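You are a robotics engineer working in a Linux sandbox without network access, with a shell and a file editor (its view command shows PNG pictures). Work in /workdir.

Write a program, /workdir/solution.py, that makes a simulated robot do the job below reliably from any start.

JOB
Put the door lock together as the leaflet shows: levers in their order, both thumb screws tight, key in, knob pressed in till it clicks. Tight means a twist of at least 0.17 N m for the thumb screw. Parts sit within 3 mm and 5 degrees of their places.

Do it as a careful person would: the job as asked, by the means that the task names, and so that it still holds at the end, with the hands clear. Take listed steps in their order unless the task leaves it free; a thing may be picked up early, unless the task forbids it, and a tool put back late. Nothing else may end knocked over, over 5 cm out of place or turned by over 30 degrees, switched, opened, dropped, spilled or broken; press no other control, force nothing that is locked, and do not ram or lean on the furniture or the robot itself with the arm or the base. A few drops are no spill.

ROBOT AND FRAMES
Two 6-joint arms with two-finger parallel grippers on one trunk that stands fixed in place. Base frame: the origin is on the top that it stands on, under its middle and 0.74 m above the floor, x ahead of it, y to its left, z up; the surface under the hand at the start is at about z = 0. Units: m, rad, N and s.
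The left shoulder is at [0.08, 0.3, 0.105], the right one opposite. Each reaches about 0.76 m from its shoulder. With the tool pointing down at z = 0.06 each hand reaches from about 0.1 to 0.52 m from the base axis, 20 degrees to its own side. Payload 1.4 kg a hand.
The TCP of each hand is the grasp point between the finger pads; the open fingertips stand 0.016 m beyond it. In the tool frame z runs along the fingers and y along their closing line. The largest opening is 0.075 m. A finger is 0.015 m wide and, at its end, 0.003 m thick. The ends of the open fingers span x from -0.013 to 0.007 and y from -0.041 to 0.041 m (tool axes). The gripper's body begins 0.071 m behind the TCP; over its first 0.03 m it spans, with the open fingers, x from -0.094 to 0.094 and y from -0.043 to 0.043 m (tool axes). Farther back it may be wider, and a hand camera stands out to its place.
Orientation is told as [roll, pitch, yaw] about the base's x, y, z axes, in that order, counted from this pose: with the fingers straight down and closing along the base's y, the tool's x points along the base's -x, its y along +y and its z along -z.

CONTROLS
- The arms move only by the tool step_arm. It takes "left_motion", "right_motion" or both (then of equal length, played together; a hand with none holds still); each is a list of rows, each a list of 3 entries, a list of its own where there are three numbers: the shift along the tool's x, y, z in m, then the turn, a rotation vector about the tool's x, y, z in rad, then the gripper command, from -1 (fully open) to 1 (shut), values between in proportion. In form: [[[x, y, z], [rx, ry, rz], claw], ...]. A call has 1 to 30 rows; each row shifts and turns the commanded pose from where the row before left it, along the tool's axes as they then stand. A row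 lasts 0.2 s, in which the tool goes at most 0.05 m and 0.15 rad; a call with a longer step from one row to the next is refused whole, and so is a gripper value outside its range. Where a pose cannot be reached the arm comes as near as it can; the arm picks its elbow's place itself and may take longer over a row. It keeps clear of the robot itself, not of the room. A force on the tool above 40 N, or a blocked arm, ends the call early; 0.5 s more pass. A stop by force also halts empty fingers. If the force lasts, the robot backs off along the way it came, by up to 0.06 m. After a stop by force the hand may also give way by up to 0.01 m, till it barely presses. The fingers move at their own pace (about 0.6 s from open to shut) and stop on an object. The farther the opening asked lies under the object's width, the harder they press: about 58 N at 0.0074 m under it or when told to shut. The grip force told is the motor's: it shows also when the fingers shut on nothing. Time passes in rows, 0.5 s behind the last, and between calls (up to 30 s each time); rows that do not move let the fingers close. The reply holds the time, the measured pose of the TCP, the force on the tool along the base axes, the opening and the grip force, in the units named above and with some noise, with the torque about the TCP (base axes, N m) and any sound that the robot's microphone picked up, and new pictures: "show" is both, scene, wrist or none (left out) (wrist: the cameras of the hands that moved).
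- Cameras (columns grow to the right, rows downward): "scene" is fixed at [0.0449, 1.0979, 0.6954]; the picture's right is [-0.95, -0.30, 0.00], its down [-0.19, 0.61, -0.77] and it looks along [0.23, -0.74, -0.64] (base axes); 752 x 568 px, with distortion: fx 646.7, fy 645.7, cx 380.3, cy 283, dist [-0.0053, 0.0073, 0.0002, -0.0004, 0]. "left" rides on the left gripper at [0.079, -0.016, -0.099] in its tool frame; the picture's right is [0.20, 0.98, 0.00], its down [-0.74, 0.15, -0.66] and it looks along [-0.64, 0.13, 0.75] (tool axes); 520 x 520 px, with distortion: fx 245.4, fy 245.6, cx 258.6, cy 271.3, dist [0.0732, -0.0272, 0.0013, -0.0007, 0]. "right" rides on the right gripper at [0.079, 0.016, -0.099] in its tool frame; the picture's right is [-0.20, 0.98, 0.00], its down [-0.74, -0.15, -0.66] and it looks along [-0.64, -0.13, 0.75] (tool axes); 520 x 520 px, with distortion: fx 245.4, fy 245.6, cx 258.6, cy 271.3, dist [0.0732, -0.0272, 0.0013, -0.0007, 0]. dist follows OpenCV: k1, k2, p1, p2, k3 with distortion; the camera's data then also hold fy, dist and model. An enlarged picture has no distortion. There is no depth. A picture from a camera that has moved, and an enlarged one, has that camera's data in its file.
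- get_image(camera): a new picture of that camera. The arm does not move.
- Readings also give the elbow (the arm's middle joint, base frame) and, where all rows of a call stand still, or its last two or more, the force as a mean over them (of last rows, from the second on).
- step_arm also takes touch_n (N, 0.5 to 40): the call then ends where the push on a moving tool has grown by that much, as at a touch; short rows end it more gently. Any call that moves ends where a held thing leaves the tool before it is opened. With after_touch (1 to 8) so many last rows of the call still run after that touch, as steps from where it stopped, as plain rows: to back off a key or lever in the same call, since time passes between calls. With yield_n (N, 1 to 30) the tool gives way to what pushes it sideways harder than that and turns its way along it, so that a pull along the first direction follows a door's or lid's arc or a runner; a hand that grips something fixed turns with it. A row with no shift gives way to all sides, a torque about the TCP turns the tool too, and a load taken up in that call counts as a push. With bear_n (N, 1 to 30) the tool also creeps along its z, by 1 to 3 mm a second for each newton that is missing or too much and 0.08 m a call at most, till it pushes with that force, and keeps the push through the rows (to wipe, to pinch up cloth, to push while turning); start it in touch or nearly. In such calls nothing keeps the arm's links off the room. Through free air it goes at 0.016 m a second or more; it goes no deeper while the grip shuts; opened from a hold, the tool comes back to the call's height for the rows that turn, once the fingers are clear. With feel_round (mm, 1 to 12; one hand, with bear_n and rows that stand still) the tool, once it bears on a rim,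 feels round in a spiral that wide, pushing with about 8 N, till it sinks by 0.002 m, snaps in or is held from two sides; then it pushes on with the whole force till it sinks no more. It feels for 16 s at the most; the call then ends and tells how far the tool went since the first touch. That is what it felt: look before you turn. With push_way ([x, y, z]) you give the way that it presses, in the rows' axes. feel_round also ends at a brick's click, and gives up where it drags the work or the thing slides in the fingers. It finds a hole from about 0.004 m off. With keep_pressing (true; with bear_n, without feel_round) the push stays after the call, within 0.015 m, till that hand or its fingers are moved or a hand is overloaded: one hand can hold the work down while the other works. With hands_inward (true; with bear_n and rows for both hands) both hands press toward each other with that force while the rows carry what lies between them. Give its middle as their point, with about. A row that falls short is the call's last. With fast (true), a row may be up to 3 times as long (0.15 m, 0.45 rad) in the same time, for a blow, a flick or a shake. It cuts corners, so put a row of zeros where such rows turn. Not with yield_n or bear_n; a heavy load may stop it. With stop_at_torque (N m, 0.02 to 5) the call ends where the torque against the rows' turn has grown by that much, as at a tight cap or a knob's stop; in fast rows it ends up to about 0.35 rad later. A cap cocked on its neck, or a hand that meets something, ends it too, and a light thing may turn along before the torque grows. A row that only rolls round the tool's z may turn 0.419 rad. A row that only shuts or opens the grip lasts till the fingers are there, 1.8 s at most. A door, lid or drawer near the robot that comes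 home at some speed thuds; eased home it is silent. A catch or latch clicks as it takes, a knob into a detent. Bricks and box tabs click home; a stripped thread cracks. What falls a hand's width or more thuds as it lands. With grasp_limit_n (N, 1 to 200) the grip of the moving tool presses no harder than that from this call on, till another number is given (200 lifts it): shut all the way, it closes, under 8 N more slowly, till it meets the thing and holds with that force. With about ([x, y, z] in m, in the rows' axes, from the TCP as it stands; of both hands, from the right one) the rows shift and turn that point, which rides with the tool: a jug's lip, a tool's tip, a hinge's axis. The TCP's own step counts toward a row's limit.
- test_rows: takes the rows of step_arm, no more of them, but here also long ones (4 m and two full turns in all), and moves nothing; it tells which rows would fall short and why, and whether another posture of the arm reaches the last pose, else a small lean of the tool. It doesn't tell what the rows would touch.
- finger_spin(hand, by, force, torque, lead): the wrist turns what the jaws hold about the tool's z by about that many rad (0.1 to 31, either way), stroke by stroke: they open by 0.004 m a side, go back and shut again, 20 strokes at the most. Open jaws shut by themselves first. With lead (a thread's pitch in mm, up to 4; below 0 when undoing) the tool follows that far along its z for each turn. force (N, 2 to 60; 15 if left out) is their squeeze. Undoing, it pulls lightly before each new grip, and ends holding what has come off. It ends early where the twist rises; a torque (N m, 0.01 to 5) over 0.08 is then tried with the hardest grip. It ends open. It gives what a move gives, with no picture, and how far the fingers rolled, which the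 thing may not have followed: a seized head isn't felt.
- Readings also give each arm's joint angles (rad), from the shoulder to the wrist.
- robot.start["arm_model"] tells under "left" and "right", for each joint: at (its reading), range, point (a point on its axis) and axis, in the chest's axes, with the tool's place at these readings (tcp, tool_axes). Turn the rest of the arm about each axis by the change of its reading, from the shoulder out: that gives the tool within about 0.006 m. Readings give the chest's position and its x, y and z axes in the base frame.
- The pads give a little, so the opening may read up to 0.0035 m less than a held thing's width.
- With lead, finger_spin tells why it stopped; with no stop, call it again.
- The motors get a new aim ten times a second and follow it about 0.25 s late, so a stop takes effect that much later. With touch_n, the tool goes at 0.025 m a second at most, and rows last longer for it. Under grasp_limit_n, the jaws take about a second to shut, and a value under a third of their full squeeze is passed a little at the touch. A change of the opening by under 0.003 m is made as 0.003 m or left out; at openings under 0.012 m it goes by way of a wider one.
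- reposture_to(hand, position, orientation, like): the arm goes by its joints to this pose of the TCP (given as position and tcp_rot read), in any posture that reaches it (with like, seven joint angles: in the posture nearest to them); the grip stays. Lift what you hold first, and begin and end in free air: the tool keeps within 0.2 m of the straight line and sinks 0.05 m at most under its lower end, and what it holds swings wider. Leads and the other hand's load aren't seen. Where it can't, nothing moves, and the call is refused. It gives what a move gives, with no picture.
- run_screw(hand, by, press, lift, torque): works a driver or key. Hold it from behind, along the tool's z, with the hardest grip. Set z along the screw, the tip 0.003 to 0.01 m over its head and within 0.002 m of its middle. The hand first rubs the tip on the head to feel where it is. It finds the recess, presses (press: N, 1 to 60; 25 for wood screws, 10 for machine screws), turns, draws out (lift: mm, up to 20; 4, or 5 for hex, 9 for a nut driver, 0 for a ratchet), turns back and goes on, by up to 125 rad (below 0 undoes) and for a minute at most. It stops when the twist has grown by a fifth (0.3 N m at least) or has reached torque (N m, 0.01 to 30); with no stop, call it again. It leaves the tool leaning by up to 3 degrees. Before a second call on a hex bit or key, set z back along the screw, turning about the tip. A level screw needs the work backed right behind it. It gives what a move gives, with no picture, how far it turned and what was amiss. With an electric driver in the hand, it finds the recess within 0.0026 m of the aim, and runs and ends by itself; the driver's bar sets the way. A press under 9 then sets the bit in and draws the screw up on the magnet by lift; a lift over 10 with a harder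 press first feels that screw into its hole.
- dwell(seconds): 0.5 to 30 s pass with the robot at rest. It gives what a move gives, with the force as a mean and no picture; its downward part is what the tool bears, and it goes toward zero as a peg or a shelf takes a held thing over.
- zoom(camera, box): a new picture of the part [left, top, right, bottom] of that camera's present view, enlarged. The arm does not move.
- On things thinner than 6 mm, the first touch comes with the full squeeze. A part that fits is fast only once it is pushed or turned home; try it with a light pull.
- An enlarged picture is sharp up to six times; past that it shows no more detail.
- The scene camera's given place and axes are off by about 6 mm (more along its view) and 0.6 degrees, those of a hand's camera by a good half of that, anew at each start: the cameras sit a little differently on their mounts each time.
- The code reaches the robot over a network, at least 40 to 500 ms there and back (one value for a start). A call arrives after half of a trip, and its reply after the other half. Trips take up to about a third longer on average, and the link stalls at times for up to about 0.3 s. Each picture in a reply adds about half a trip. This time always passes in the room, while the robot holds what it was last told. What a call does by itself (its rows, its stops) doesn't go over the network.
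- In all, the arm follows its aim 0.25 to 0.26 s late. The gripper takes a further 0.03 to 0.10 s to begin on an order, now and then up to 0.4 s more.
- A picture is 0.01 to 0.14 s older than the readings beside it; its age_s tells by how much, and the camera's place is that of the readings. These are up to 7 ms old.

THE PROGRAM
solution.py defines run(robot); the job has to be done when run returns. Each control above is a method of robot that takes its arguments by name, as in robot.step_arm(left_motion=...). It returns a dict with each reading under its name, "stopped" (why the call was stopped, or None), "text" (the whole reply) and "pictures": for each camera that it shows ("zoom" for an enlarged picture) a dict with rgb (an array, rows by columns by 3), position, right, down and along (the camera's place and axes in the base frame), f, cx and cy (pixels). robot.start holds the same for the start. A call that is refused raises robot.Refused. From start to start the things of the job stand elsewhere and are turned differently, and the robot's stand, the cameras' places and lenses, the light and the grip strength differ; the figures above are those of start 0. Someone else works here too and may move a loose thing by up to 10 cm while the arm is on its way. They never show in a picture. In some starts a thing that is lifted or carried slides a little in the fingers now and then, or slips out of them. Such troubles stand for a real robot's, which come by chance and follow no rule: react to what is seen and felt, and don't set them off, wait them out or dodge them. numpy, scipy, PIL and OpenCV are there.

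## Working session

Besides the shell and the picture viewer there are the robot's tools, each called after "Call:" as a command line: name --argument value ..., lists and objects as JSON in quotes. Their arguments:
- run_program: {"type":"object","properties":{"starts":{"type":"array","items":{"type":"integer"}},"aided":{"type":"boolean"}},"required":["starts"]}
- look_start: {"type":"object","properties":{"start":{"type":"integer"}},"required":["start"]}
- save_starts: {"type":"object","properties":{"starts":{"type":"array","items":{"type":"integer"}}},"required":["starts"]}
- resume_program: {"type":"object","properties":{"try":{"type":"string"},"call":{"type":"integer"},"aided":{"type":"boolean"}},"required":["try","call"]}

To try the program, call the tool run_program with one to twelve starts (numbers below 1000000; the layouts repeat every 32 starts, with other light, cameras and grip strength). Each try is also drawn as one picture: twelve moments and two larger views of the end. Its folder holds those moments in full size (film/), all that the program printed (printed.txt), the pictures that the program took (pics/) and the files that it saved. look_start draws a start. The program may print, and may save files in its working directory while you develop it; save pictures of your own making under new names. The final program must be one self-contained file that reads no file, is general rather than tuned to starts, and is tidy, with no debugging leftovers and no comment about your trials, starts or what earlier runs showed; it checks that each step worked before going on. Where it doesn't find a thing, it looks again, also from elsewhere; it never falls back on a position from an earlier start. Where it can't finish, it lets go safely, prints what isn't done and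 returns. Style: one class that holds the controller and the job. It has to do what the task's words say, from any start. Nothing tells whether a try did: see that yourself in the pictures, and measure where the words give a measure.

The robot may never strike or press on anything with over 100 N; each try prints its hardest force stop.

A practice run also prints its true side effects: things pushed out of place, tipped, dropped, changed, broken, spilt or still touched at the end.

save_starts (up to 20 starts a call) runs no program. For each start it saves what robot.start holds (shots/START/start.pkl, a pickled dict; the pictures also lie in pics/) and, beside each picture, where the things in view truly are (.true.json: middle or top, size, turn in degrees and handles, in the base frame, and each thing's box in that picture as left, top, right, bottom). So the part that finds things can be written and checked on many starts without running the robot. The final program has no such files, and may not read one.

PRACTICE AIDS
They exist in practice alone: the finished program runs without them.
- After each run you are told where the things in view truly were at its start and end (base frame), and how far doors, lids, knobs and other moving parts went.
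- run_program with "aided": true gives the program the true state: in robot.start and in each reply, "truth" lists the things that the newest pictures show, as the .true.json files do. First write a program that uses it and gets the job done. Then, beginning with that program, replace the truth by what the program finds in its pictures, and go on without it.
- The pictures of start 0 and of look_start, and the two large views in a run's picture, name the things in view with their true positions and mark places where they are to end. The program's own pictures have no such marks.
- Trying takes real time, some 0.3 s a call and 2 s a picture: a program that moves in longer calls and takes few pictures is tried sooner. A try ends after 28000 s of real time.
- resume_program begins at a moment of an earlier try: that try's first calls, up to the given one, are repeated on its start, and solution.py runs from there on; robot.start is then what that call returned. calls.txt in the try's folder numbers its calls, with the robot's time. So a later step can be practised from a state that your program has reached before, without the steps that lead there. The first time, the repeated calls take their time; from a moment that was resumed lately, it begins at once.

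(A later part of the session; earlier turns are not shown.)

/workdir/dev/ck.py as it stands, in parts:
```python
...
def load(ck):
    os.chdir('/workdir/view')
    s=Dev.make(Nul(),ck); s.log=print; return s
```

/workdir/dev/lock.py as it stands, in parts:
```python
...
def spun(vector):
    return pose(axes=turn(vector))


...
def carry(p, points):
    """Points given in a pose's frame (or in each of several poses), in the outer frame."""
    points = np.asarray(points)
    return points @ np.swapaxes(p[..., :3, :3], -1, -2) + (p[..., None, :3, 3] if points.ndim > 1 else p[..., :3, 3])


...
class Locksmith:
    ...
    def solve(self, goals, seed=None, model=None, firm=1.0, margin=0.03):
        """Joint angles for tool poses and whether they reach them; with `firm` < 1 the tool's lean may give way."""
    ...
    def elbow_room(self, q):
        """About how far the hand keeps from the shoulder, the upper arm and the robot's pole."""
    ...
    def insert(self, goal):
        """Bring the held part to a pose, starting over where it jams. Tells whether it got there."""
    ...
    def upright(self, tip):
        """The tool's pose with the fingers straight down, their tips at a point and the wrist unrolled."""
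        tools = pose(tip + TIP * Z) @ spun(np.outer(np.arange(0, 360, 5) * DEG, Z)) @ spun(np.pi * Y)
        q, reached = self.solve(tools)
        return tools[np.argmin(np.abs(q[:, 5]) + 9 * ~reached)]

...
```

```bash
cd /workdir && awk '/checkpoint tight second/{f=1} f' runs/033_start10/log.txt | cut -c1-170 | grep -v "^  shake" | head -130
```

```text
== checkpoint tight second screw call 899 t 2011 real 3028 {'step': 2464, 'zoom': 276, 'test': 0}
PLAN key 0 final at [  51.2 -124.8   69.8] tip [ 0.  0. 54.] w 4.8+14 lean 4/0 goal [ -6. -41.   4.   0.   0.   0.] 0s
   [900] step 8  z130.2 F[ 3.4 -1.1  3. ] T-0.11 gap18.6 g0  
  anchor 901 True [ 0.3  0.5 -0.5]
  take 902 key score 0.43 n 152 [ 0.5 -0.   0.4] [ 0.2  0.1 -1.4]
   [903] step 10  z97.7 F[-0.1 -0.8  3. ] T0.07 gap18.6 g0  
   [904] step 9  z95.6 F[-0.4 -0.3 -1.1] T0.02 gap18.6 g0  
  take 905 key score 0.30 n 156 [ 1.5  1.9 -1. ] [ 3.2 -1.1 -0.6]
   [906] step 4  z88.4 F[ 0.3 -1.2  2.8] T0.04 gap18.6 g0  
   [907] step 9  z87.8 F[-2.1  0.1 -1.4] T0.03 gap18.6 g0  
   [908] step 4  z82.4 F[-0.4 -0.8  2.1] T0.04 gap18.6 g0  
   [909] step 3  z82.2 F[ 1.3 -2.1  5.2] T0.00 gap4.3 g50  
   [910] step 11  z127.3 F[-2.5  0.3 -3.7] T0.05 gap4.3 g50  
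   [911] step 2  z128.4 F[ 0.3 -0.9 -0.2] T0.01 gap4.3 g50  
   [912] step 9  z126.8 F[-0.1  0.6 -1.5] T0.01 gap4.3 g50  
TAKE -> True gap 4.3
   [913] step 6  z132.0 F[-4.1  0.7 -3.4] T0.04 gap4.3 g50  
  anchor 914 True [ 0.4  0.3 -0.2]
  see_grip 915 key score 0.43 n 196 [ 2.1  0.  -2.5] [-0.2 -0.3 -0.5]
   [916] step 10  z121.3 F[ 3.7 -0.4  3. ] T0.01 gap4.3 g50  
   [917] step 9  z117.2 F[-0.4  0.7 -1. ] T0.02 gap4.3 g50  
  see_grip 918 key score 0.41 n 195 [-0.  -0.1  0.1] [0.1 0.  0. ]
  WATCH 918 off [-1.3 -1.1 31.9] [ 7.2 -2.9 -0.1] L [-0.4 -0.5 -1. ] 
  see_grip 919 key score 0.39 n 197 [ 0.2 -0.   0. ] [-0.1  0.  -0.2]
  WATCH 919 off [-1.5 -1.  31.9] [ 7.3 -2.9  0.1] L [ 0.  -0.1 -0. ] 
   [920] step 9  z117.3 F[-0.2 -1.1 -1.2] T0.08 gap4.3 g50  
  see_grip 921 key score 0.36 n 197 [ 0.5 -0.1  0. ] [0.2 0.7 0.5]
  WATCH 921 off [ 0.5  1.8 32. ] [ 7.5 -2.8 -0.6] L [ 0.9 -0.1  0.2] 
   [922] step 9  z117.5 F[ 0.4  0.5 -0.9] T0.01 gap4.3 g50  
  see_grip 923 key score 0.37 n 196 [-0.  -0.  -0.1] [ 0.1  0.4 -0. ]
  WATCH 923 off [ 2.2  1.8 30.8] [ 8.  -1.8  0.2] L [ 0.6  0.4 -1.3] 
   [924] step 9  z117.4 F[ 0.4  0.  -1.8] T-0.04 gap4.3 g50  
  see_grip 925 key score 0.39 n 197 [ 0.1  0.  -0. ] [ 0.  -0.1 -0.1]
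  WATCH 925 off [ 0.7  1.1 31. ] [ 8.  -1.4  0.2] L [ 0.2  0.1 -0.2] 
  see_grip 926 key score 0.39 n 196 [0. 0. 0.] [-0.1 -0.1  0. ]
  WATCH 926 off [ 0.8  1.2 31.1] [ 8.1 -1.5  0.2] L [ 0.  -0.   0.1] 
   [927] step 4  z111.9 F[-2.8  1.3 -1.4] T0.00 gap4.3 g50  
   [928] step 1  z109.7 F[-3.1  1.9 -2. ] T0.00 gap4.3 g50  
  dip 38 -> 39  lag 9
  see_grip 929 key score 0.42 n 195 [-0.1  0.  -0.2] [-0.   0.8 -0. ]
  WATCH 929 off [-0.   0.1 23. ] [ 6.1 -0.3  0.2] L [ 0.7 -0.1  0.2] 
   [930] step 9  z109.7 F[-1.5  1.1 -1.5] T0.01 gap4.3 g50  
   [931] step 4  z103.6 F[-2.8  0.3 -2.1] T0.05 gap4.3 g50  
  dip 31 -> 29  lag 11
  see_grip 932 key score 0.41 n 179 [ 0. -0. -0.] [-0.   0.1  0. ]
  WATCH 932 off [ 0.1 -0.3 18.5] [ 4.   0.3 -0.1] L [-0.1 -0.3  1.7] 
   [933] step 9  z103.7 F[-2.3  0.7 -1.8] T0.04 gap4.3 g51  
   [934] step 4  z98.7 F[-2.1 -0.8  0.3] T0.04 gap4.3 g50  
   [935] step 1  z97.5 F[-2.4  0.5 -0.4] T0.02 gap4.3 g49  
  dip 31 -> 30  lag 16
  see_grip 936 key score 0.41 n 159 [-0.1 -0.1 -0.1] [0.1 0.2 0.4]
  WATCH 936 off [-0.4 -0.5 12.8] [ 2.5  1.3 -0.4] L [-0.4  0.   0.4] 
   [937] step 9  z97.3 F[ 0.  -0.2 -1.2] T-0.02 gap4.3 g50  
   [938] step 4  z92.5 F[-1.6  0.   1.3] T0.05 gap4.3 g50  
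   [939] step 1  z90.9 F[-1.5  0.2  0.9] T0.01 gap4.3 g49  
  dip 29 -> 32  lag 14
  WATCH 940 off [-0.3 -0.7  6.2] [ 1.2  1.5 -0.1] L [ 0.   0.1 -0.2] 
   [941] step 9  z91.0 F[-0.6  0.3 -0.1] T-0.03 gap4.3 g50  
   [942] step 4  z85.6 F[-3.2 -0.2  0.8] T0.02 gap4.3 g50  
   [943] step 1  z85.6 F[-4.1  1.3  1.5] T0.00 gap4.3 g50  
  dip 28 -> 26  lag 20
  WATCH 944 off [ 0.2 -0.7  0.3] [ 0.5  1.6 -0.2] L [-0.3  0.6 -0.3] 
   [945] step 9  z85.9 F[-0.5 -0.9 -0.5] T0.03 gap4.3 g50  
   [946] step 3  z85.5 F[-4.9  1.   1.8] T0.02 gap4.3 g50  
   [947] step 1  z85.4 F[-3.2  0.7  4.3] T0.07 gap4.3 g50  
  dip 16 -> 15  lag 27
  WATCH 948 off [0.2 0.5 0.4] [-0.2  1.8  0.1] L [ 0.4 -0.2  0.5] 
   [949] step 9  z85.7 F[ 1.  -1.2  2.8] T0.02 gap4.3 g49  
   [950] step 3  z85.4 F[-4.6  0.   6.2] T0.01 gap4.3 g50  
   [951] step 1  z85.3 F[-3.6 -0.3  7.9] T0.03 gap4.3 g50  
   [952] step 1  z85.3 F[-3.1 -1.   7.9] T0.02 gap4.3 g50  
  dip 18 -> 11 HELD lag 36
  WATCH 953 off [-0.2  0.2  0.9] [-0.8  1.8 -0.7] L [-0.7 -0.1  0.5] 
   [954] step 12  z85.5 F[-0.8 -0.2  4.4] T0.00 gap4.3 g50  
   [955] step 2  z85.3 F[-2.4  0.5  8.2] T0.02 gap4.3 g50  
   [956] step 1  z85.2 F[-3.9 -0.8  9.9] T0.01 gap4.3 g50  
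  dip 18 -> 2 HELD lag 40
  WATCH 957 off [-0.3 -0.   0.8] [-1.1  2.  -0.3] L [ 0.1  0.1 -0.2] 
INSERT -> True
LET GO key True
   [958] step 3  z76.3 F[ 0.1 -0.1  1.9] T0.04 gap10.3 g0  
   [959] step 3  z76.2 F[-0.6 -0.5  1.5] T0.02 gap10.3 g0  
   [960] step 7  z104.2 F[-0.7 -0.7 -3. ] T0.01 gap10.3 g0  
  locate 961 1 [-2.2 -1.3  1. ] [ 3.7 -0.4 -1.1]
   [962] step 18  z143.4 F[ 1.4 -0.2 -1.6] T-0.04 gap10.3 g0  
  anchor 963 True [-1.  -0.5 -0.1]
  locate 963 2 [-1.8 -1.2  0.1] [ 3.8 -1.9 -1.5]
   [964] step 18  z121.3 F[ 3.5 -0.2  1.8] T-0.05 gap10.3 g0  
  anchor 965 True [-0.   1.1  0.8]
  locate 965 3 [-1.8 -1.1 -0.1] [ 4.  -2.  -0.9]
SITS key False []
PLAN key 1 final at [ -8.4 -44.3  73.8] tip [ 0.  0. 54.] w 4.8+14 lean 5/0 goal [ -6. -41.   4.   0.   0.   0.] 0s
   [966] step 30  z129.6 F[ 5.5 -0.8  2.7] T0.04 gap19.2 g0  
   [967] step 4  z129.9 F[4.9 0.  3. ] T0.00 gap19.2 g0  
  anchor 968 True [-1.2  0.3  0.3]
  take 969 key score 0.38 n 152 [ 0.7  1.5 -0. ] [ 1.7  0.7 -0.1]
   [970] step 9  z99.0 F[0.1 1.1 2.6] T0.03 gap19.2 g0  
   [971] step 9  z99.1 F[-1.   0.2 -0.2] T0.01 gap19.2 g0  
  take 972 key score 0.36 n 150 [ 0.6  0.4 -1.4] [-0.2  0.2 -0.8]
   [973] step 4  z88.3 F[ 1.1 -0.4  2.8] T0.07 gap19.2 g0  
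   [974] step 9  z88.5 F[ 2.  -0.7 -1.2] T0.02 gap19.2 g0  
   [975] step 3  z85.4 F[ 0.8 -0.4  2. ] T-0.05 gap19.2 g0  
   [976] step 3  z85.4 F[ 0.3 -0.5  6.3] T-0.05 gap4.3 g50  
   [977] step 11  z111.8 F[ -1.5   0.7 -19.9] T0.13 gap4.3 g50  
   [978] step 6  z121.0 F[ -4.4  -0.3 -23. ] T0.12 gap4.3 g50  
   [979] step 4  z124.8 F[ -6.8  -1.6 -20.5] T0.05 gap4.3 g50  
   [980] step 2  z125.1 F[  0.1   1.5 -17.6] T-0.03 gap4.3 g50  
   [981] step 9  z124.9 F[ -1.7  -1.2 -17.9] T0.01 gap4.3 g50  
TAKE -> True gap 4.3
   [982] step 4  z127.4 F[ -4.4   2.8 -23.3] T-0.12 gap4.3 g50  
  anchor 983 False [-0.  0.  0.]
  see_grip 984 key score 0.26 n 195 [-0.9 -0.2 -0.7] [ 1.6 -3.7  1.2]
  see_grip 984 key score 0.33 n 184 [ 0.4 -0.2 -9.1] [ -0.3 -11.3  -1.3]
   [985] step 16  z146.1 F[ 4.1 -1.3  2.8] T-0.06 gap4.3 g50  
   [986] step 10  z118.9 F[ 0.  -1.2  1.1] T0.07 gap4.3 g50  
  see_grip 987 key score 0.33 n 178 [0.5 0.1 0.4] [ 0.3 -0.5 -2.3]
  WATCH 987 off [-5.4  5.2 40.1] [ 7.6 -2.9  2.1] L [0. 0. 0.] 
  see_grip 988 key score 0.33 n 180 [0.3 0.  0.1] [-0.  -0.1 -0.5]
  WATCH 988 off [-5.7  5.3 40. ] [ 7.7 -3.   2.6] L [0. 0. 0.] 
   [989] step 9  z118.7 F[1.3 0.  1.2] T0.00 gap4.3 g50  
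   [990] step 5  z118.3 F[-2.9  1.2  6.7] T-0.03 gap4.3 g50  
  dip 38 -> 18 HELD lag 34
  see_grip 991 key score 0.36 n 178 [-0.2 -0.  -0.1] [-0.  -0.6  0.2]
  WATCH 991 off [-3.1  4.4 39.1] [ 6.  -3.4 -0.3] L [0. 0. 0.] 
   [992] step 9  z118.7 F[ 0.9 -0.4  4. ] T0.02 gap4.3 g50  
   [993] step 5  z116.8 F[-3.2  1.5  8.2] T-0.03 gap4.3 g50  
  dip 40 -> 18 HELD lag 36
  see_grip 994 key score 0.38 n 175 [-0.3  0.1  0. ] [-0.4 -0.8  0.4]
  WATCH 994 off [-3.1  3.2 37.9] [ 5.3 -3.8 -0.7] L [0. 0. 0.] 
   [995] step 9  z118.5 F[ 1.6 -1.6  7.2] T-0.03 gap4.3 g50  
```

```bash
cd /workdir && cat dev/ck.py && grep -E "\[(867|896)\]" runs/033_start13/log.txt | cut -c1-420 && cat > /tmp/t1.py <<'EOF'
import sys; sys.path.insert(0,'/workdir/dev')
from ck import *
np.set_printoptions(precision=3,suppress=True)
for r in ('033_start13','033_start10','032_start4'):
    s=load('/workdir/runs/%s/ck_second_screw.pkl'%r); print(s.limits.T, s.bias)
    for name in ('first screw','second screw'):
        arc = s.upright(carry(s.parts[name].seat, 0.0167 * Z)) @ spun(np.outer(np.linspace(-1.65, 1.65, 34), Z))
        q,ok=s.solve(arc); print(q[[0,16,33]],ok.all(),s.elbow_room(q).min())
EOF
python /tmp/t1.py; awk '/checkpoint second screw/{f=1} f' runs/033_start13/log.txt | grep shake | head -20
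```

```text
from harness import *
class Nul:
    Refused=Exception
    def __init__(s): s.start={}
def load(ck):
    os.chdir('/workdir/view')
    s=Dev.make(Nul(),ck); s.log=print; return s
   [867] repo 0 {'hand': 'left', 'position': [0.33079526272265236, 0.30992074585483403, 0.10445130542853767], 'like': [0.12433186828054445, -0.007744740617410938, 0.0, 1.9149546885641597, 1.2158629324110573, 1.5698766853854769, -1.434739731237889], 'orientation': [0.018202255198928374, -0.003421624593863637, -1.5590950457759427]} z100.8 F[-3.6 -0.6 -3.5] T0.06 gap33.7 g0  
   [896] repo 0 {'hand': 'left', 'position': [0.32645015636570984, 0.3083022216059365, 0.09531611086377956], 'like': [0.12414919714523481, -0.020898118134039658, 0.0, 1.962100765542377, 1.183025831383424, 1.5562459419987162, -1.448613275215537], 'orientation': [0.015442517709046477, -0.016555008173404495, -1.5730007983353644]} z92.4 F[-2.2  0.9 -1.1] T0.04 gap33.7 g0  
[[-2.583 -1.536  0.035 -1.536  0.035 -2.059]
 [ 3.019  2.059  3.054  1.536  3.107  2.059]] [-0.008 -0.009 -0.022  0.028  0.008 -0.014]
[[-0.201  0.019  2.049  1.069  1.579  1.498]
 [-0.039  0.176  1.877  1.084  1.576  0.06 ]
 [ 0.127  0.007  2.062  1.069  1.574 -1.473]] True 0.09644132458333779
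[[ 0.201  0.107  1.957  1.074  1.571  1.464]
 [ 0.356  0.256  1.779  1.102  1.569  0.019]
 [ 0.504  0.079  1.986  1.072  1.566 -1.533]] True 0.11005083621459064
[[-2.583 -1.536  0.035 -1.536  0.035 -2.059]
 [ 3.019  2.059  3.054  1.536  3.107  2.059]] [-0.002  0.003  0.002 -0.004  0.004 -0.002]
[[-0.186  0.026  2.048  1.072  1.606  1.493]
 [-0.026  0.183  1.874  1.089  1.605  0.052]
 [ 0.141  0.017  2.058  1.072  1.603 -1.481]] True 0.09629485239796456
[[ 0.215  0.117  1.952  1.079  1.601  1.457]
 [ 0.369  0.265  1.772  1.109  1.599  0.01 ]
 [ 0.516  0.091  1.979  1.076  1.598 -1.543]] True 0.11020123653878708
[[-2.583 -1.536  0.035 -1.536  0.035 -2.059]
 [ 3.019  2.059  3.054  1.536  3.107  2.059]] [-0.003 -0.008 -0.014  0.01   0.008 -0.009]
[[-0.18   0.019  2.055  1.065  1.593  1.452]
 [-0.023  0.179  1.878  1.082  1.59   0.009]
 [ 0.145  0.015  2.06   1.065  1.587 -1.523]] True 0.09689061024483164
[[ 0.216  0.101  1.968  1.07   1.584  1.499]
 [ 0.356  0.266  1.77   1.103  1.581  0.039]
 [ 0.515  0.107  1.96   1.071  1.578 -1.502]] True 0.11184607404054045
  shake [ 1.  9. -5. -8. -5. -0.] miss [-3. -4.  7.  1.  6. -2.]
  shake [ 3.  4. -7. -1. -6.  2.] miss [-1.  5. -5.  1.  3.  1.]
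  shake [ 2.  2.  4. -3. -1. -1.] miss [ 1. -4.  3. -0.  1.  1.]
  shake [ 2. -6. -1. -1.  1. 25.] miss [-2. -2.  6. -5. -1. 19.]
  shake [-3.  2. -3. -1.  1. 16.] miss [ 1. -4.  5. -5. -3. 17.]
  shake [ 1. -1.  2. -2. -1. 23.] miss [-1. -2.  8. -5.  1. 19.]
  shake [-1. -1.  4. -6. -1. 21.] miss [ 1.  3.  0.  2. -1. 17.]
  shake [-1. -6.  6. -2.  1. 18.] miss [ 1. -4.  6. -1.  1. 17.]
  shake [-1. -1. -0. -1.  3. 18.] miss [-2. -2.  3. -3. -1. 15.]
  shake [-3.  2. -1. -6.  1. 16.] miss [-2. -6.  5.  1.  1. 15.]
  shake [-1.  4. -3. -2.  1.  4.] miss [-1. -6.  5.  4. -1.  8.]
  shake [ 1.  1. -3.  3.  1. 25.] miss [ 1. -2.  3. -3. -1. 21.]
  shake [ 6. -5.  4. -2.  1. 26.] miss [ 5. -6.  8. -3. -1. 29.]
  shake [ 4. -3.  9. -6. -1. 26.] miss [-6. -4.  6. -3.  1. 14.]
  shake [ -1.   1.   7. -11.   1.  19.] miss [-1. -2. -4. 11. -1. 21.]
  shake [-1.  4. -1.  3.  1. 19.] miss [ 1. -2.  8. -5.  1. 14.]
  shake [-3. -5.  6. -4.  6. 19.] miss [ 1.  1.  1. -1.  1. 17.]
  shake [-3.  1.  2.  1.  1. 18.] miss [ 3. -2.  0.  1. -1. 19.]
  shake [  8.  -3.  18. -12.  -3.   2.] miss [-4.  4. -4.  9.  3.  3.]
  shake [ 6. -6.  1.  1. -1.  1.] miss [-6. -3.  4. -3. -1. -1.]
```

```bash
cd /workdir && cat > tools/t_bias.py <<'EOF'
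import sys,pickle,glob,os; sys.path.insert(0,'/workdir/dev')
from lock import *
for r in sys.argv[1:]:
    print(r)
    for f in sorted(glob.glob('/workdir/runs/%s/ck_*.pkl'%r),key=os.path.getmtime):
        d=pickle.load(open(f,'rb')); print('  %-24s'%os.path.basename(f)[3:-4],np.round(d['bias']*1e3).astype(int))
EOF
python tools/t_bias.py 033_start13 033_start10 032_start4; grep "out of reach" runs/033_start10/log.txt | cut -c1-20,60-300 | head -5;  grep "out of reach" runs/032_start4/log.txt | cut -c1-20,60-300 | head; grep -A3 "LET GO" runs/033_start13/log.txt | cut -c1-90 | head -0; grep -B4 -A1 "LET GO" runs/033_start13/log.txt | grep -E "step|LET" | cut -c1-80
```

```text
033_start13
  lock                     [ 2  2 -3 -5  0  6]
  found                    [  2   5 -10   2   3   4]
  latch_bolt               [  3  -5 -10   2  -1   0]
  follower                 [  6  -1 -16  10   0   6]
  spring                   [  6  -3 -13  11   2   8]
  dead_bolt                [ 0 -6 -5  7  2 -3]
  brass_lever              [ -5  -6 -10   9   2  -6]
  copper_lever             [ -4  -4 -14  12   2  -2]
  blue_lever               [ -8  -5 -19  20   4  -5]
  cover                    [ -7  -6 -22  27   7  -7]
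  refound                  [ -6   8 -30  23   0  -9]
  first_screw              [ -8 -14 -22  35 -13 -14]
  second_screw             [ -8  -9 -22  28   8 -14]
033_start10
  lock                     [ 1 -1 -2 -8  3  4]
  found                    [ 0 -4  3 -1  3  2]
  latch_bolt               [ -3  -2   7  -6 -11  -4]
  follower                 [-2 -7  5 -6  3 -2]
  spring                   [-3  0 -2 -2  1 -8]
  dead_bolt                [ -5  -2 -10   6   2  -7]
  brass_lever              [ -6   2 -11   2   5 -10]
  copper_lever             [-4  2 -5 -1  2 -4]
  blue_lever               [-3  2 -7 -1  7 -2]
  cover                    [ -4  10 -14   1   6  -3]
  first_screw              [ -4  11   1 -15   7  -6]
  second_screw             [-2  3  2 -4  4 -2]
  tight_first_screw        [10  4 -6  0  3 12]
  tight_second_screw       [ -3   2 -17  14   1   4]
  noplan_key               [-191   41   53 1755  210  314]
  refound                  [-191   41   53 1755  210  314]
032_start4
  lock                     [-6 -1 -2 -3  1  1]
  found                    [ -1  11 -51  20  -6  -2]
  latch_bolt               [-2 -3 -2 -6 -1 -5]
  follower                 [ -2   1 -15   2   3 -10]
  noplan_spring            [ -2   1 -15   2   3 -10]
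  refound                  [ -1  14 -27   6   3   5]
  spring                   [ -1   1 -18   6   2  -8]
  dead_bolt                [ -9   3 -19  11   0 -17]
  brass_lever              [ -4   0 -12   3   3 -15]
  copper_lever             [ -1  -1 -16   9   3  -3]
  blue_lever               [  0   2 -20  10   1 -13]
  cover                    [  0 -11 -23  14   3 -13]
  first_screw              [  3   1 -16   5   4 -13]
  second_screw             [ -3  -8 -14  10   8  -9]
  tight_first_screw        [ 11  -7 -21  16  -2   0]
  tight_second_screw       [ 11 -11 -27  28  -2  -2]
  key                      [  8  -1 -30  31   1  -6]
  knob                     [  9   2 -36  41  -1   0]
   [1516] step 14  zg50  left hand out of reach, approached as far as the arm can: row 1 (row 1: the arm would meet the robot's body; short by 0.016 m and 0.14 rad)
   [1517] step 20  zg50  left hand out of reach, approached as far as the arm can: row 1 (row 1: the arm would meet the robot's body; short by 0.017 m and 0.14 rad)
   [1518] step 20  z  left hand out of reach, approached as far as the arm can: row 1 (row 1: the arm would meet the robot's body; short by 0.017 m and 0.14 rad)
   [1519] step 30  zg50  left hand out of reach, approached as far as the arm can: row 1 (row 1: the arm would meet the robot's body; short by 0.015 m and 0.122 rad)
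   [1522] step 10  z g0  left hand out of reach, approached as far as the arm can: row 6 (row 6: the arm would meet the robot's body; short by 0.003 m and 0.017 rad)
LET GO latch bolt True
   [210] step 3  z36.9 F[-1.8  1.   1.2] T0.07 gap12.5 g0  
   [238] step 8  z51.9 F[-0.6 -0.8  2.7] T-0.06 gap24.9 g59  
   [239] step 9  z51.2 F[-0.5 -0.2 -2.5] T-0.03 gap24.9 g59  
   [240] step 6  z42.6 F[ 0.3 -0.7  2.4] T-0.02 gap24.9 g59  
LET GO follower True
   [241] step 3  z41.8 F[0.3 0.3 2.2] T-0.04 gap30.8 g0  
   [268] step 9  z41.3 F[2.5 1.3 0. ] T0.05 gap24.9 g59  
   [269] step 7  z32.5 F[ 0.5 -1.1  2.5] T-0.02 gap24.9 g60  
LET GO follower True
   [270] step 3  z32.2 F[ 0.8 -0.2  1.9] T-0.04 gap30.8 g0  
LET GO follower True
   [319] step 3  z38.2 F[-1.5  0.3  4.7] T0.00 gap23.1 g0  
   [363] step 3  z42.9 F[-3.8 -0.5  0.4] T-0.05 gap9.7 g59  
LET GO spring True
   [365] step 3  z42.2 F[-4.4 -0.2  0. ] T-0.03 gap15.6 g0  
LET GO dead bolt True
   [420] step 3  z41.3 F[-1.4  1.2  0.9] T0.01 gap42.7 g0  
LET GO brass lever True
   [466] step 3  z37.8 F[-0.9  1.   1.7] T0.01 gap27.1 g0  
LET GO copper lever True
   [507] step 3  z38.5 F[-0.6  1.   0.6] T0.05 gap27.1 g0  
LET GO blue lever True
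   [559] step 3  z43.8 F[-0.4  0.6  2. ] T0.07 gap26.8 g0  
LET GO cover True
   [614] step 3  z58.8 F[-2.6  0.   0.3] T-0.03 gap34.3 g0  
   [657] step 11  z44.4 F[ 0.1  0.1 -0.6] T0.02 gap20.9 g59  
   [658] step 7  z35.1 F[-1.5  1.2  3.1] T-0.07 gap20.9 g60  
LET GO first screw True
   [659] step 3  z32.7 F[-0.8 -2.6  1.2] T-0.04 gap27.9 g0  
LET GO first screw True
   [732] step 3  z58.1 F[-1.5 -0.3  4. ] T-0.02 gap27.9 g0  
LET GO second screw True
   [774] step 3  z62.4 F[-1.9  0.2  0.9] T0.05 gap27.9 g0  
```

```bash
cd /workdir && awk '/checkpoint second screw/{f=1} f' runs/033_start10/log.txt | grep shake | head -14; awk '/checkpoint second screw/{f=1} f' runs/033_start10/log.txt | grep -v shake | sed -n '14,36p;62,72p' | cut -c1-120; awk '/checkpoint second screw/{f=1} f' runs/033_start13/log.txt | sed -n '14,32p' | cut -c1-120; ls runs/033_start13/ runs/033_start13/pics | head -40
```

```text
  shake [-0.  2. -5.  1. -1. -4.] miss [ 0.  5.  7. -2.  5.  4.]
  shake [-0. -5. -7.  2. -5. -4.] miss [ 0.  3. -2.  1.  1.  1.]
  shake [ 3.  6. -1.  0.  1.  1.] miss [-3.  3. -3. -0. -1. -3.]
  shake [-1.  2.  0. -1.  1. 23.] miss [-1. -1.  3. -2.  1. 17.]
  shake [ 3.  4.  0. -5.  7. 26.] miss [ 1. -4. -0.  5. -1. 17.]
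  shake [ 3. -5.  2. -3.  4. 18.] miss [-5. -1.  8. -6. -1. 15.]
  shake [ 1.  1.  2. -5.  7. 21.] miss [ 1. -4. -0.  5.  1. 19.]
  shake [-1.  6. -5.  1.  2. -0.] miss [ 1. -2.  5. -2. -1.  3.]
  shake [ 1. -3.  4. -5.  2. 21.] miss [-1.  1.  5. -4.  1. 15.]
  shake [ 1.  1.  5. -5.  2.  5.] miss [-3. -2.  8. -1.  1.  2.]
  shake [ 1. -1.  5. -6.  1. 25.] miss [-3. -1. -2.  3. -1. 15.]
  shake [ 3. -3.  4. -5.  4. 18.] miss [-5.  3.  2.  1.  1. 15.]
  shake [ 1.  1.  0. -1.  6. 18.] miss [-1. -4.  7. -1. -1. 19.]
  shake [-1. -3.  4. -1.  2. 23.] miss [-3.  3.  7. -6.  1. 14.]
   [758] step 9  z60.9 F[ 1.4  0.5 -0.5] T-0.01 gap34.3 g0  
   [759] step 3 {'grasp_limit_n': 15} z60.9 F[ 2.2  0.6 -0.4] T0.03 gap21.9 g12  
   [760] step 28  z63.4 F[ 4.6 -0.7 -0.1] T0.07 gap21.9 g11  
   [761] step 3 {'grasp_limit_n': 200} z63.2 F[ 1.2  0.4 -0.3] T0.00 gap34.0 g0  
   [762] step 27  z63.2 F[ 5.7 -0.4  1.4] T-0.05 gap34.0 g0  
   [763] step 9  z62.4 F[ 0.4  0.9 -0.3] T-0.02 gap34.0 g0  
   [764] step 3 {'grasp_limit_n': 15} z62.4 F[1.7 1.3 0.5] T-0.08 gap21.6 g12  
   [765] step 28  z64.9 F[ 4.5 -0.5  1.1] T0.05 gap21.6 g12  
   [766] step 3 {'grasp_limit_n': 200} z64.7 F[ 1.5  0.  -0.4] T-0.02 gap33.5 g0  
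   [767] step 27  z61.2 F[5.2 0.4 0.8] T-0.05 gap33.5 g0  
   [768] step 9  z59.7 F[-1.3  1.4 -0.2] T-0.04 gap33.5 g0  
   [769] step 3 {'grasp_limit_n': np.int64(40)} z59.7 F[-0.6  0.2  0.1] T-0.01 gap21.6 g39  
   [770] step 28  z62.4 F[ 6.2 -0.3  0.2] T0.10 gap21.6 g38  
   [771] step 3 {'grasp_limit_n': 200} z62.1 F[-0.7 -0.2  1. ] T0.04 gap34.6 g0  
   [772] step 27  z62.7 F[ 5.7 -0.6  0.8] T-0.07 gap34.6 g0  
   [773] step 9  z62.3 F[ 1.2  0.8 -1.1] T-0.02 gap34.6 g0  
   [774] step 3 {'grasp_limit_n': np.int64(40)} z62.3 F[ 1.2  1.  -0.2] T0.00 gap21.6 g40  
   [775] step 28  z64.6 F[ 5.8 -0.6  1.2] T0.07 gap21.6 g40  
   [776] step 3 {'grasp_limit_n': 200} z64.5 F[1.  0.4 0.7] T0.00 gap33.8 g0  
   [777] step 27  z62.1 F[ 4.5 -0.2  0.6] T-0.03 gap33.8 g0  
   [778] step 9  z61.0 F[1.  0.4 0.4] T-0.01 gap33.8 g0  
   [779] step 3 {'grasp_limit_n': np.int64(40)} z61.0 F[1.7 0.  0.1] T-0.01 gap21.3 g38  
   [780] step 28  z63.6 F[ 3.9 -1.1  0. ] T0.04 gap21.3 g38  
   [806] step 3 {'grasp_limit_n': 200} z63.5 F[0.7 0.4 0.1] T0.00 gap33.5 g0  
   [807] step 27  z62.0 F[ 5.  -0.5  1.8] T-0.08 gap33.5 g0  
   [808] step 9  z59.5 F[-1.9 -0.2 -1.7] T0.01 gap33.5 g0  
   [809] step 3 {'grasp_limit_n': np.int64(40)} z59.5 F[-2.4 -0.4  0.4] T-0.01 gap21.6 g39  
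   [810] step 28  z62.3 F[ 6.2 -0.8 -0.1] T0.06 gap21.6 g39  
   [811] step 3 {'grasp_limit_n': 200} z62.0 F[-0.5 -0.5  0. ] T-0.05 gap33.5 g0  
   [812] step 27  z62.9 F[5.1 0.2 1.2] T-0.06 gap33.5 g0  
   [813] step 9  z61.5 F[ 1.6  0.  -0.4] T0.02 gap33.5 g0  
   [814] step 3 {'grasp_limit_n': np.int64(40)} z61.2 F[ 0.6 -1.6  0.5] T0.05 gap21.1 g38  
   [815] step 28  z64.2 F[ 5.2 -0.8  0.4] T0.54 gap21.3 g40  
   [816] step 3 {'grasp_limit_n': 200} z64.2 F[ 4.2 -0.2  0.4] T0.04 gap34.3 g0  
   [788] step 28  z64.4 F[ 4.8 -0.4  1.9] T0.05 gap34.1 g0  
   [789] step 3 {'grasp_limit_n': 200} z64.3 F[4.7 0.  2.1] T0.07 gap34.1 g0  
   [790] step 27  z62.3 F[4.8 0.7 1.4] T-0.05 gap34.1 g0  
   [791] step 9  z63.0 F[-1.  -1.  -1.4] T-0.02 gap34.1 g0  
  shake [ 2. -6. -1. -1.  1. 25.] miss [-2. -2.  6. -5. -1. 19.]
   [792] step 3 {'grasp_limit_n': 15} z63.0 F[-0.6  0.3  0.2] T0.00 gap21.8 g14  
   [793] step 28  z62.8 F[ 3.7 -0.4  0.3] T0.07 gap21.8 g14  
   [794] step 3 {'grasp_limit_n': 200} z62.5 F[ 0.   0.7 -0.7] T-0.04 gap33.7 g0  
   [795] step 27  z63.9 F[4.7 0.6 0.6] T-0.09 gap33.7 g0  
   [796] step 9  z63.5 F[-0.8  0.  -0.2] T-0.01 gap33.7 g0  
  shake [-3.  2. -3. -1.  1. 16.] miss [ 1. -4.  5. -5. -3. 17.]
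   [797] step 3 {'grasp_limit_n': 15} z63.5 F[-4.  -1.2 -0.3] T-0.02 gap22.0 g15  
   [798] step 28  z63.7 F[ 4.1 -0.3  1.5] T0.08 gap22.0 g14  
   [799] step 3 {'grasp_limit_n': 200} z63.6 F[0.5 0.4 0.2] T-0.04 gap34.1 g0  
   [800] step 27  z64.0 F[5.1 0.7 1.1] T-0.06 gap34.1 g0  
   [801] step 9  z62.5 F[-1.6 -0.3 -0.2] T0.00 gap34.1 g0  
  shake [ 1. -1.  2. -2. -1. 23.] miss [-1. -2.  8. -5.  1. 19.]
   [802] step 3 {'grasp_limit_n': np.int64(40)} z62.8 F[-0.8 -1.4 -0.6] T0.02 gap21.6 g34  
   [803] step 28  z62.6 F[ 3.3  1.  -0.2] T0.08 gap21.6 g35  
runs/033_start13/:
calls.txt
ck_blue_lever.pkl
ck_brass_lever.pkl
ck_copper_lever.pkl
ck_cover.pkl
ck_dead_bolt.pkl
ck_first_screw.pkl
ck_follower.pkl
ck_found.pkl
ck_latch_bolt.pkl
ck_lock.pkl
ck_refound.pkl
ck_second_screw.pkl
ck_spring.pkl
film
film.png
id
log.txt
ov
pics
printed.txt
solution.py

runs/033_start13/pics:
000_left.json
000_left.png
000_right.json
000_right.png
000_scene.json
000_scene.png
003_zoom.json
003_zoom.png
004_zoom.json
004_zoom.png
008_zoom.json
008_zoom.png
011_zoom.json
011_zoom.png
013_zoom.json
```

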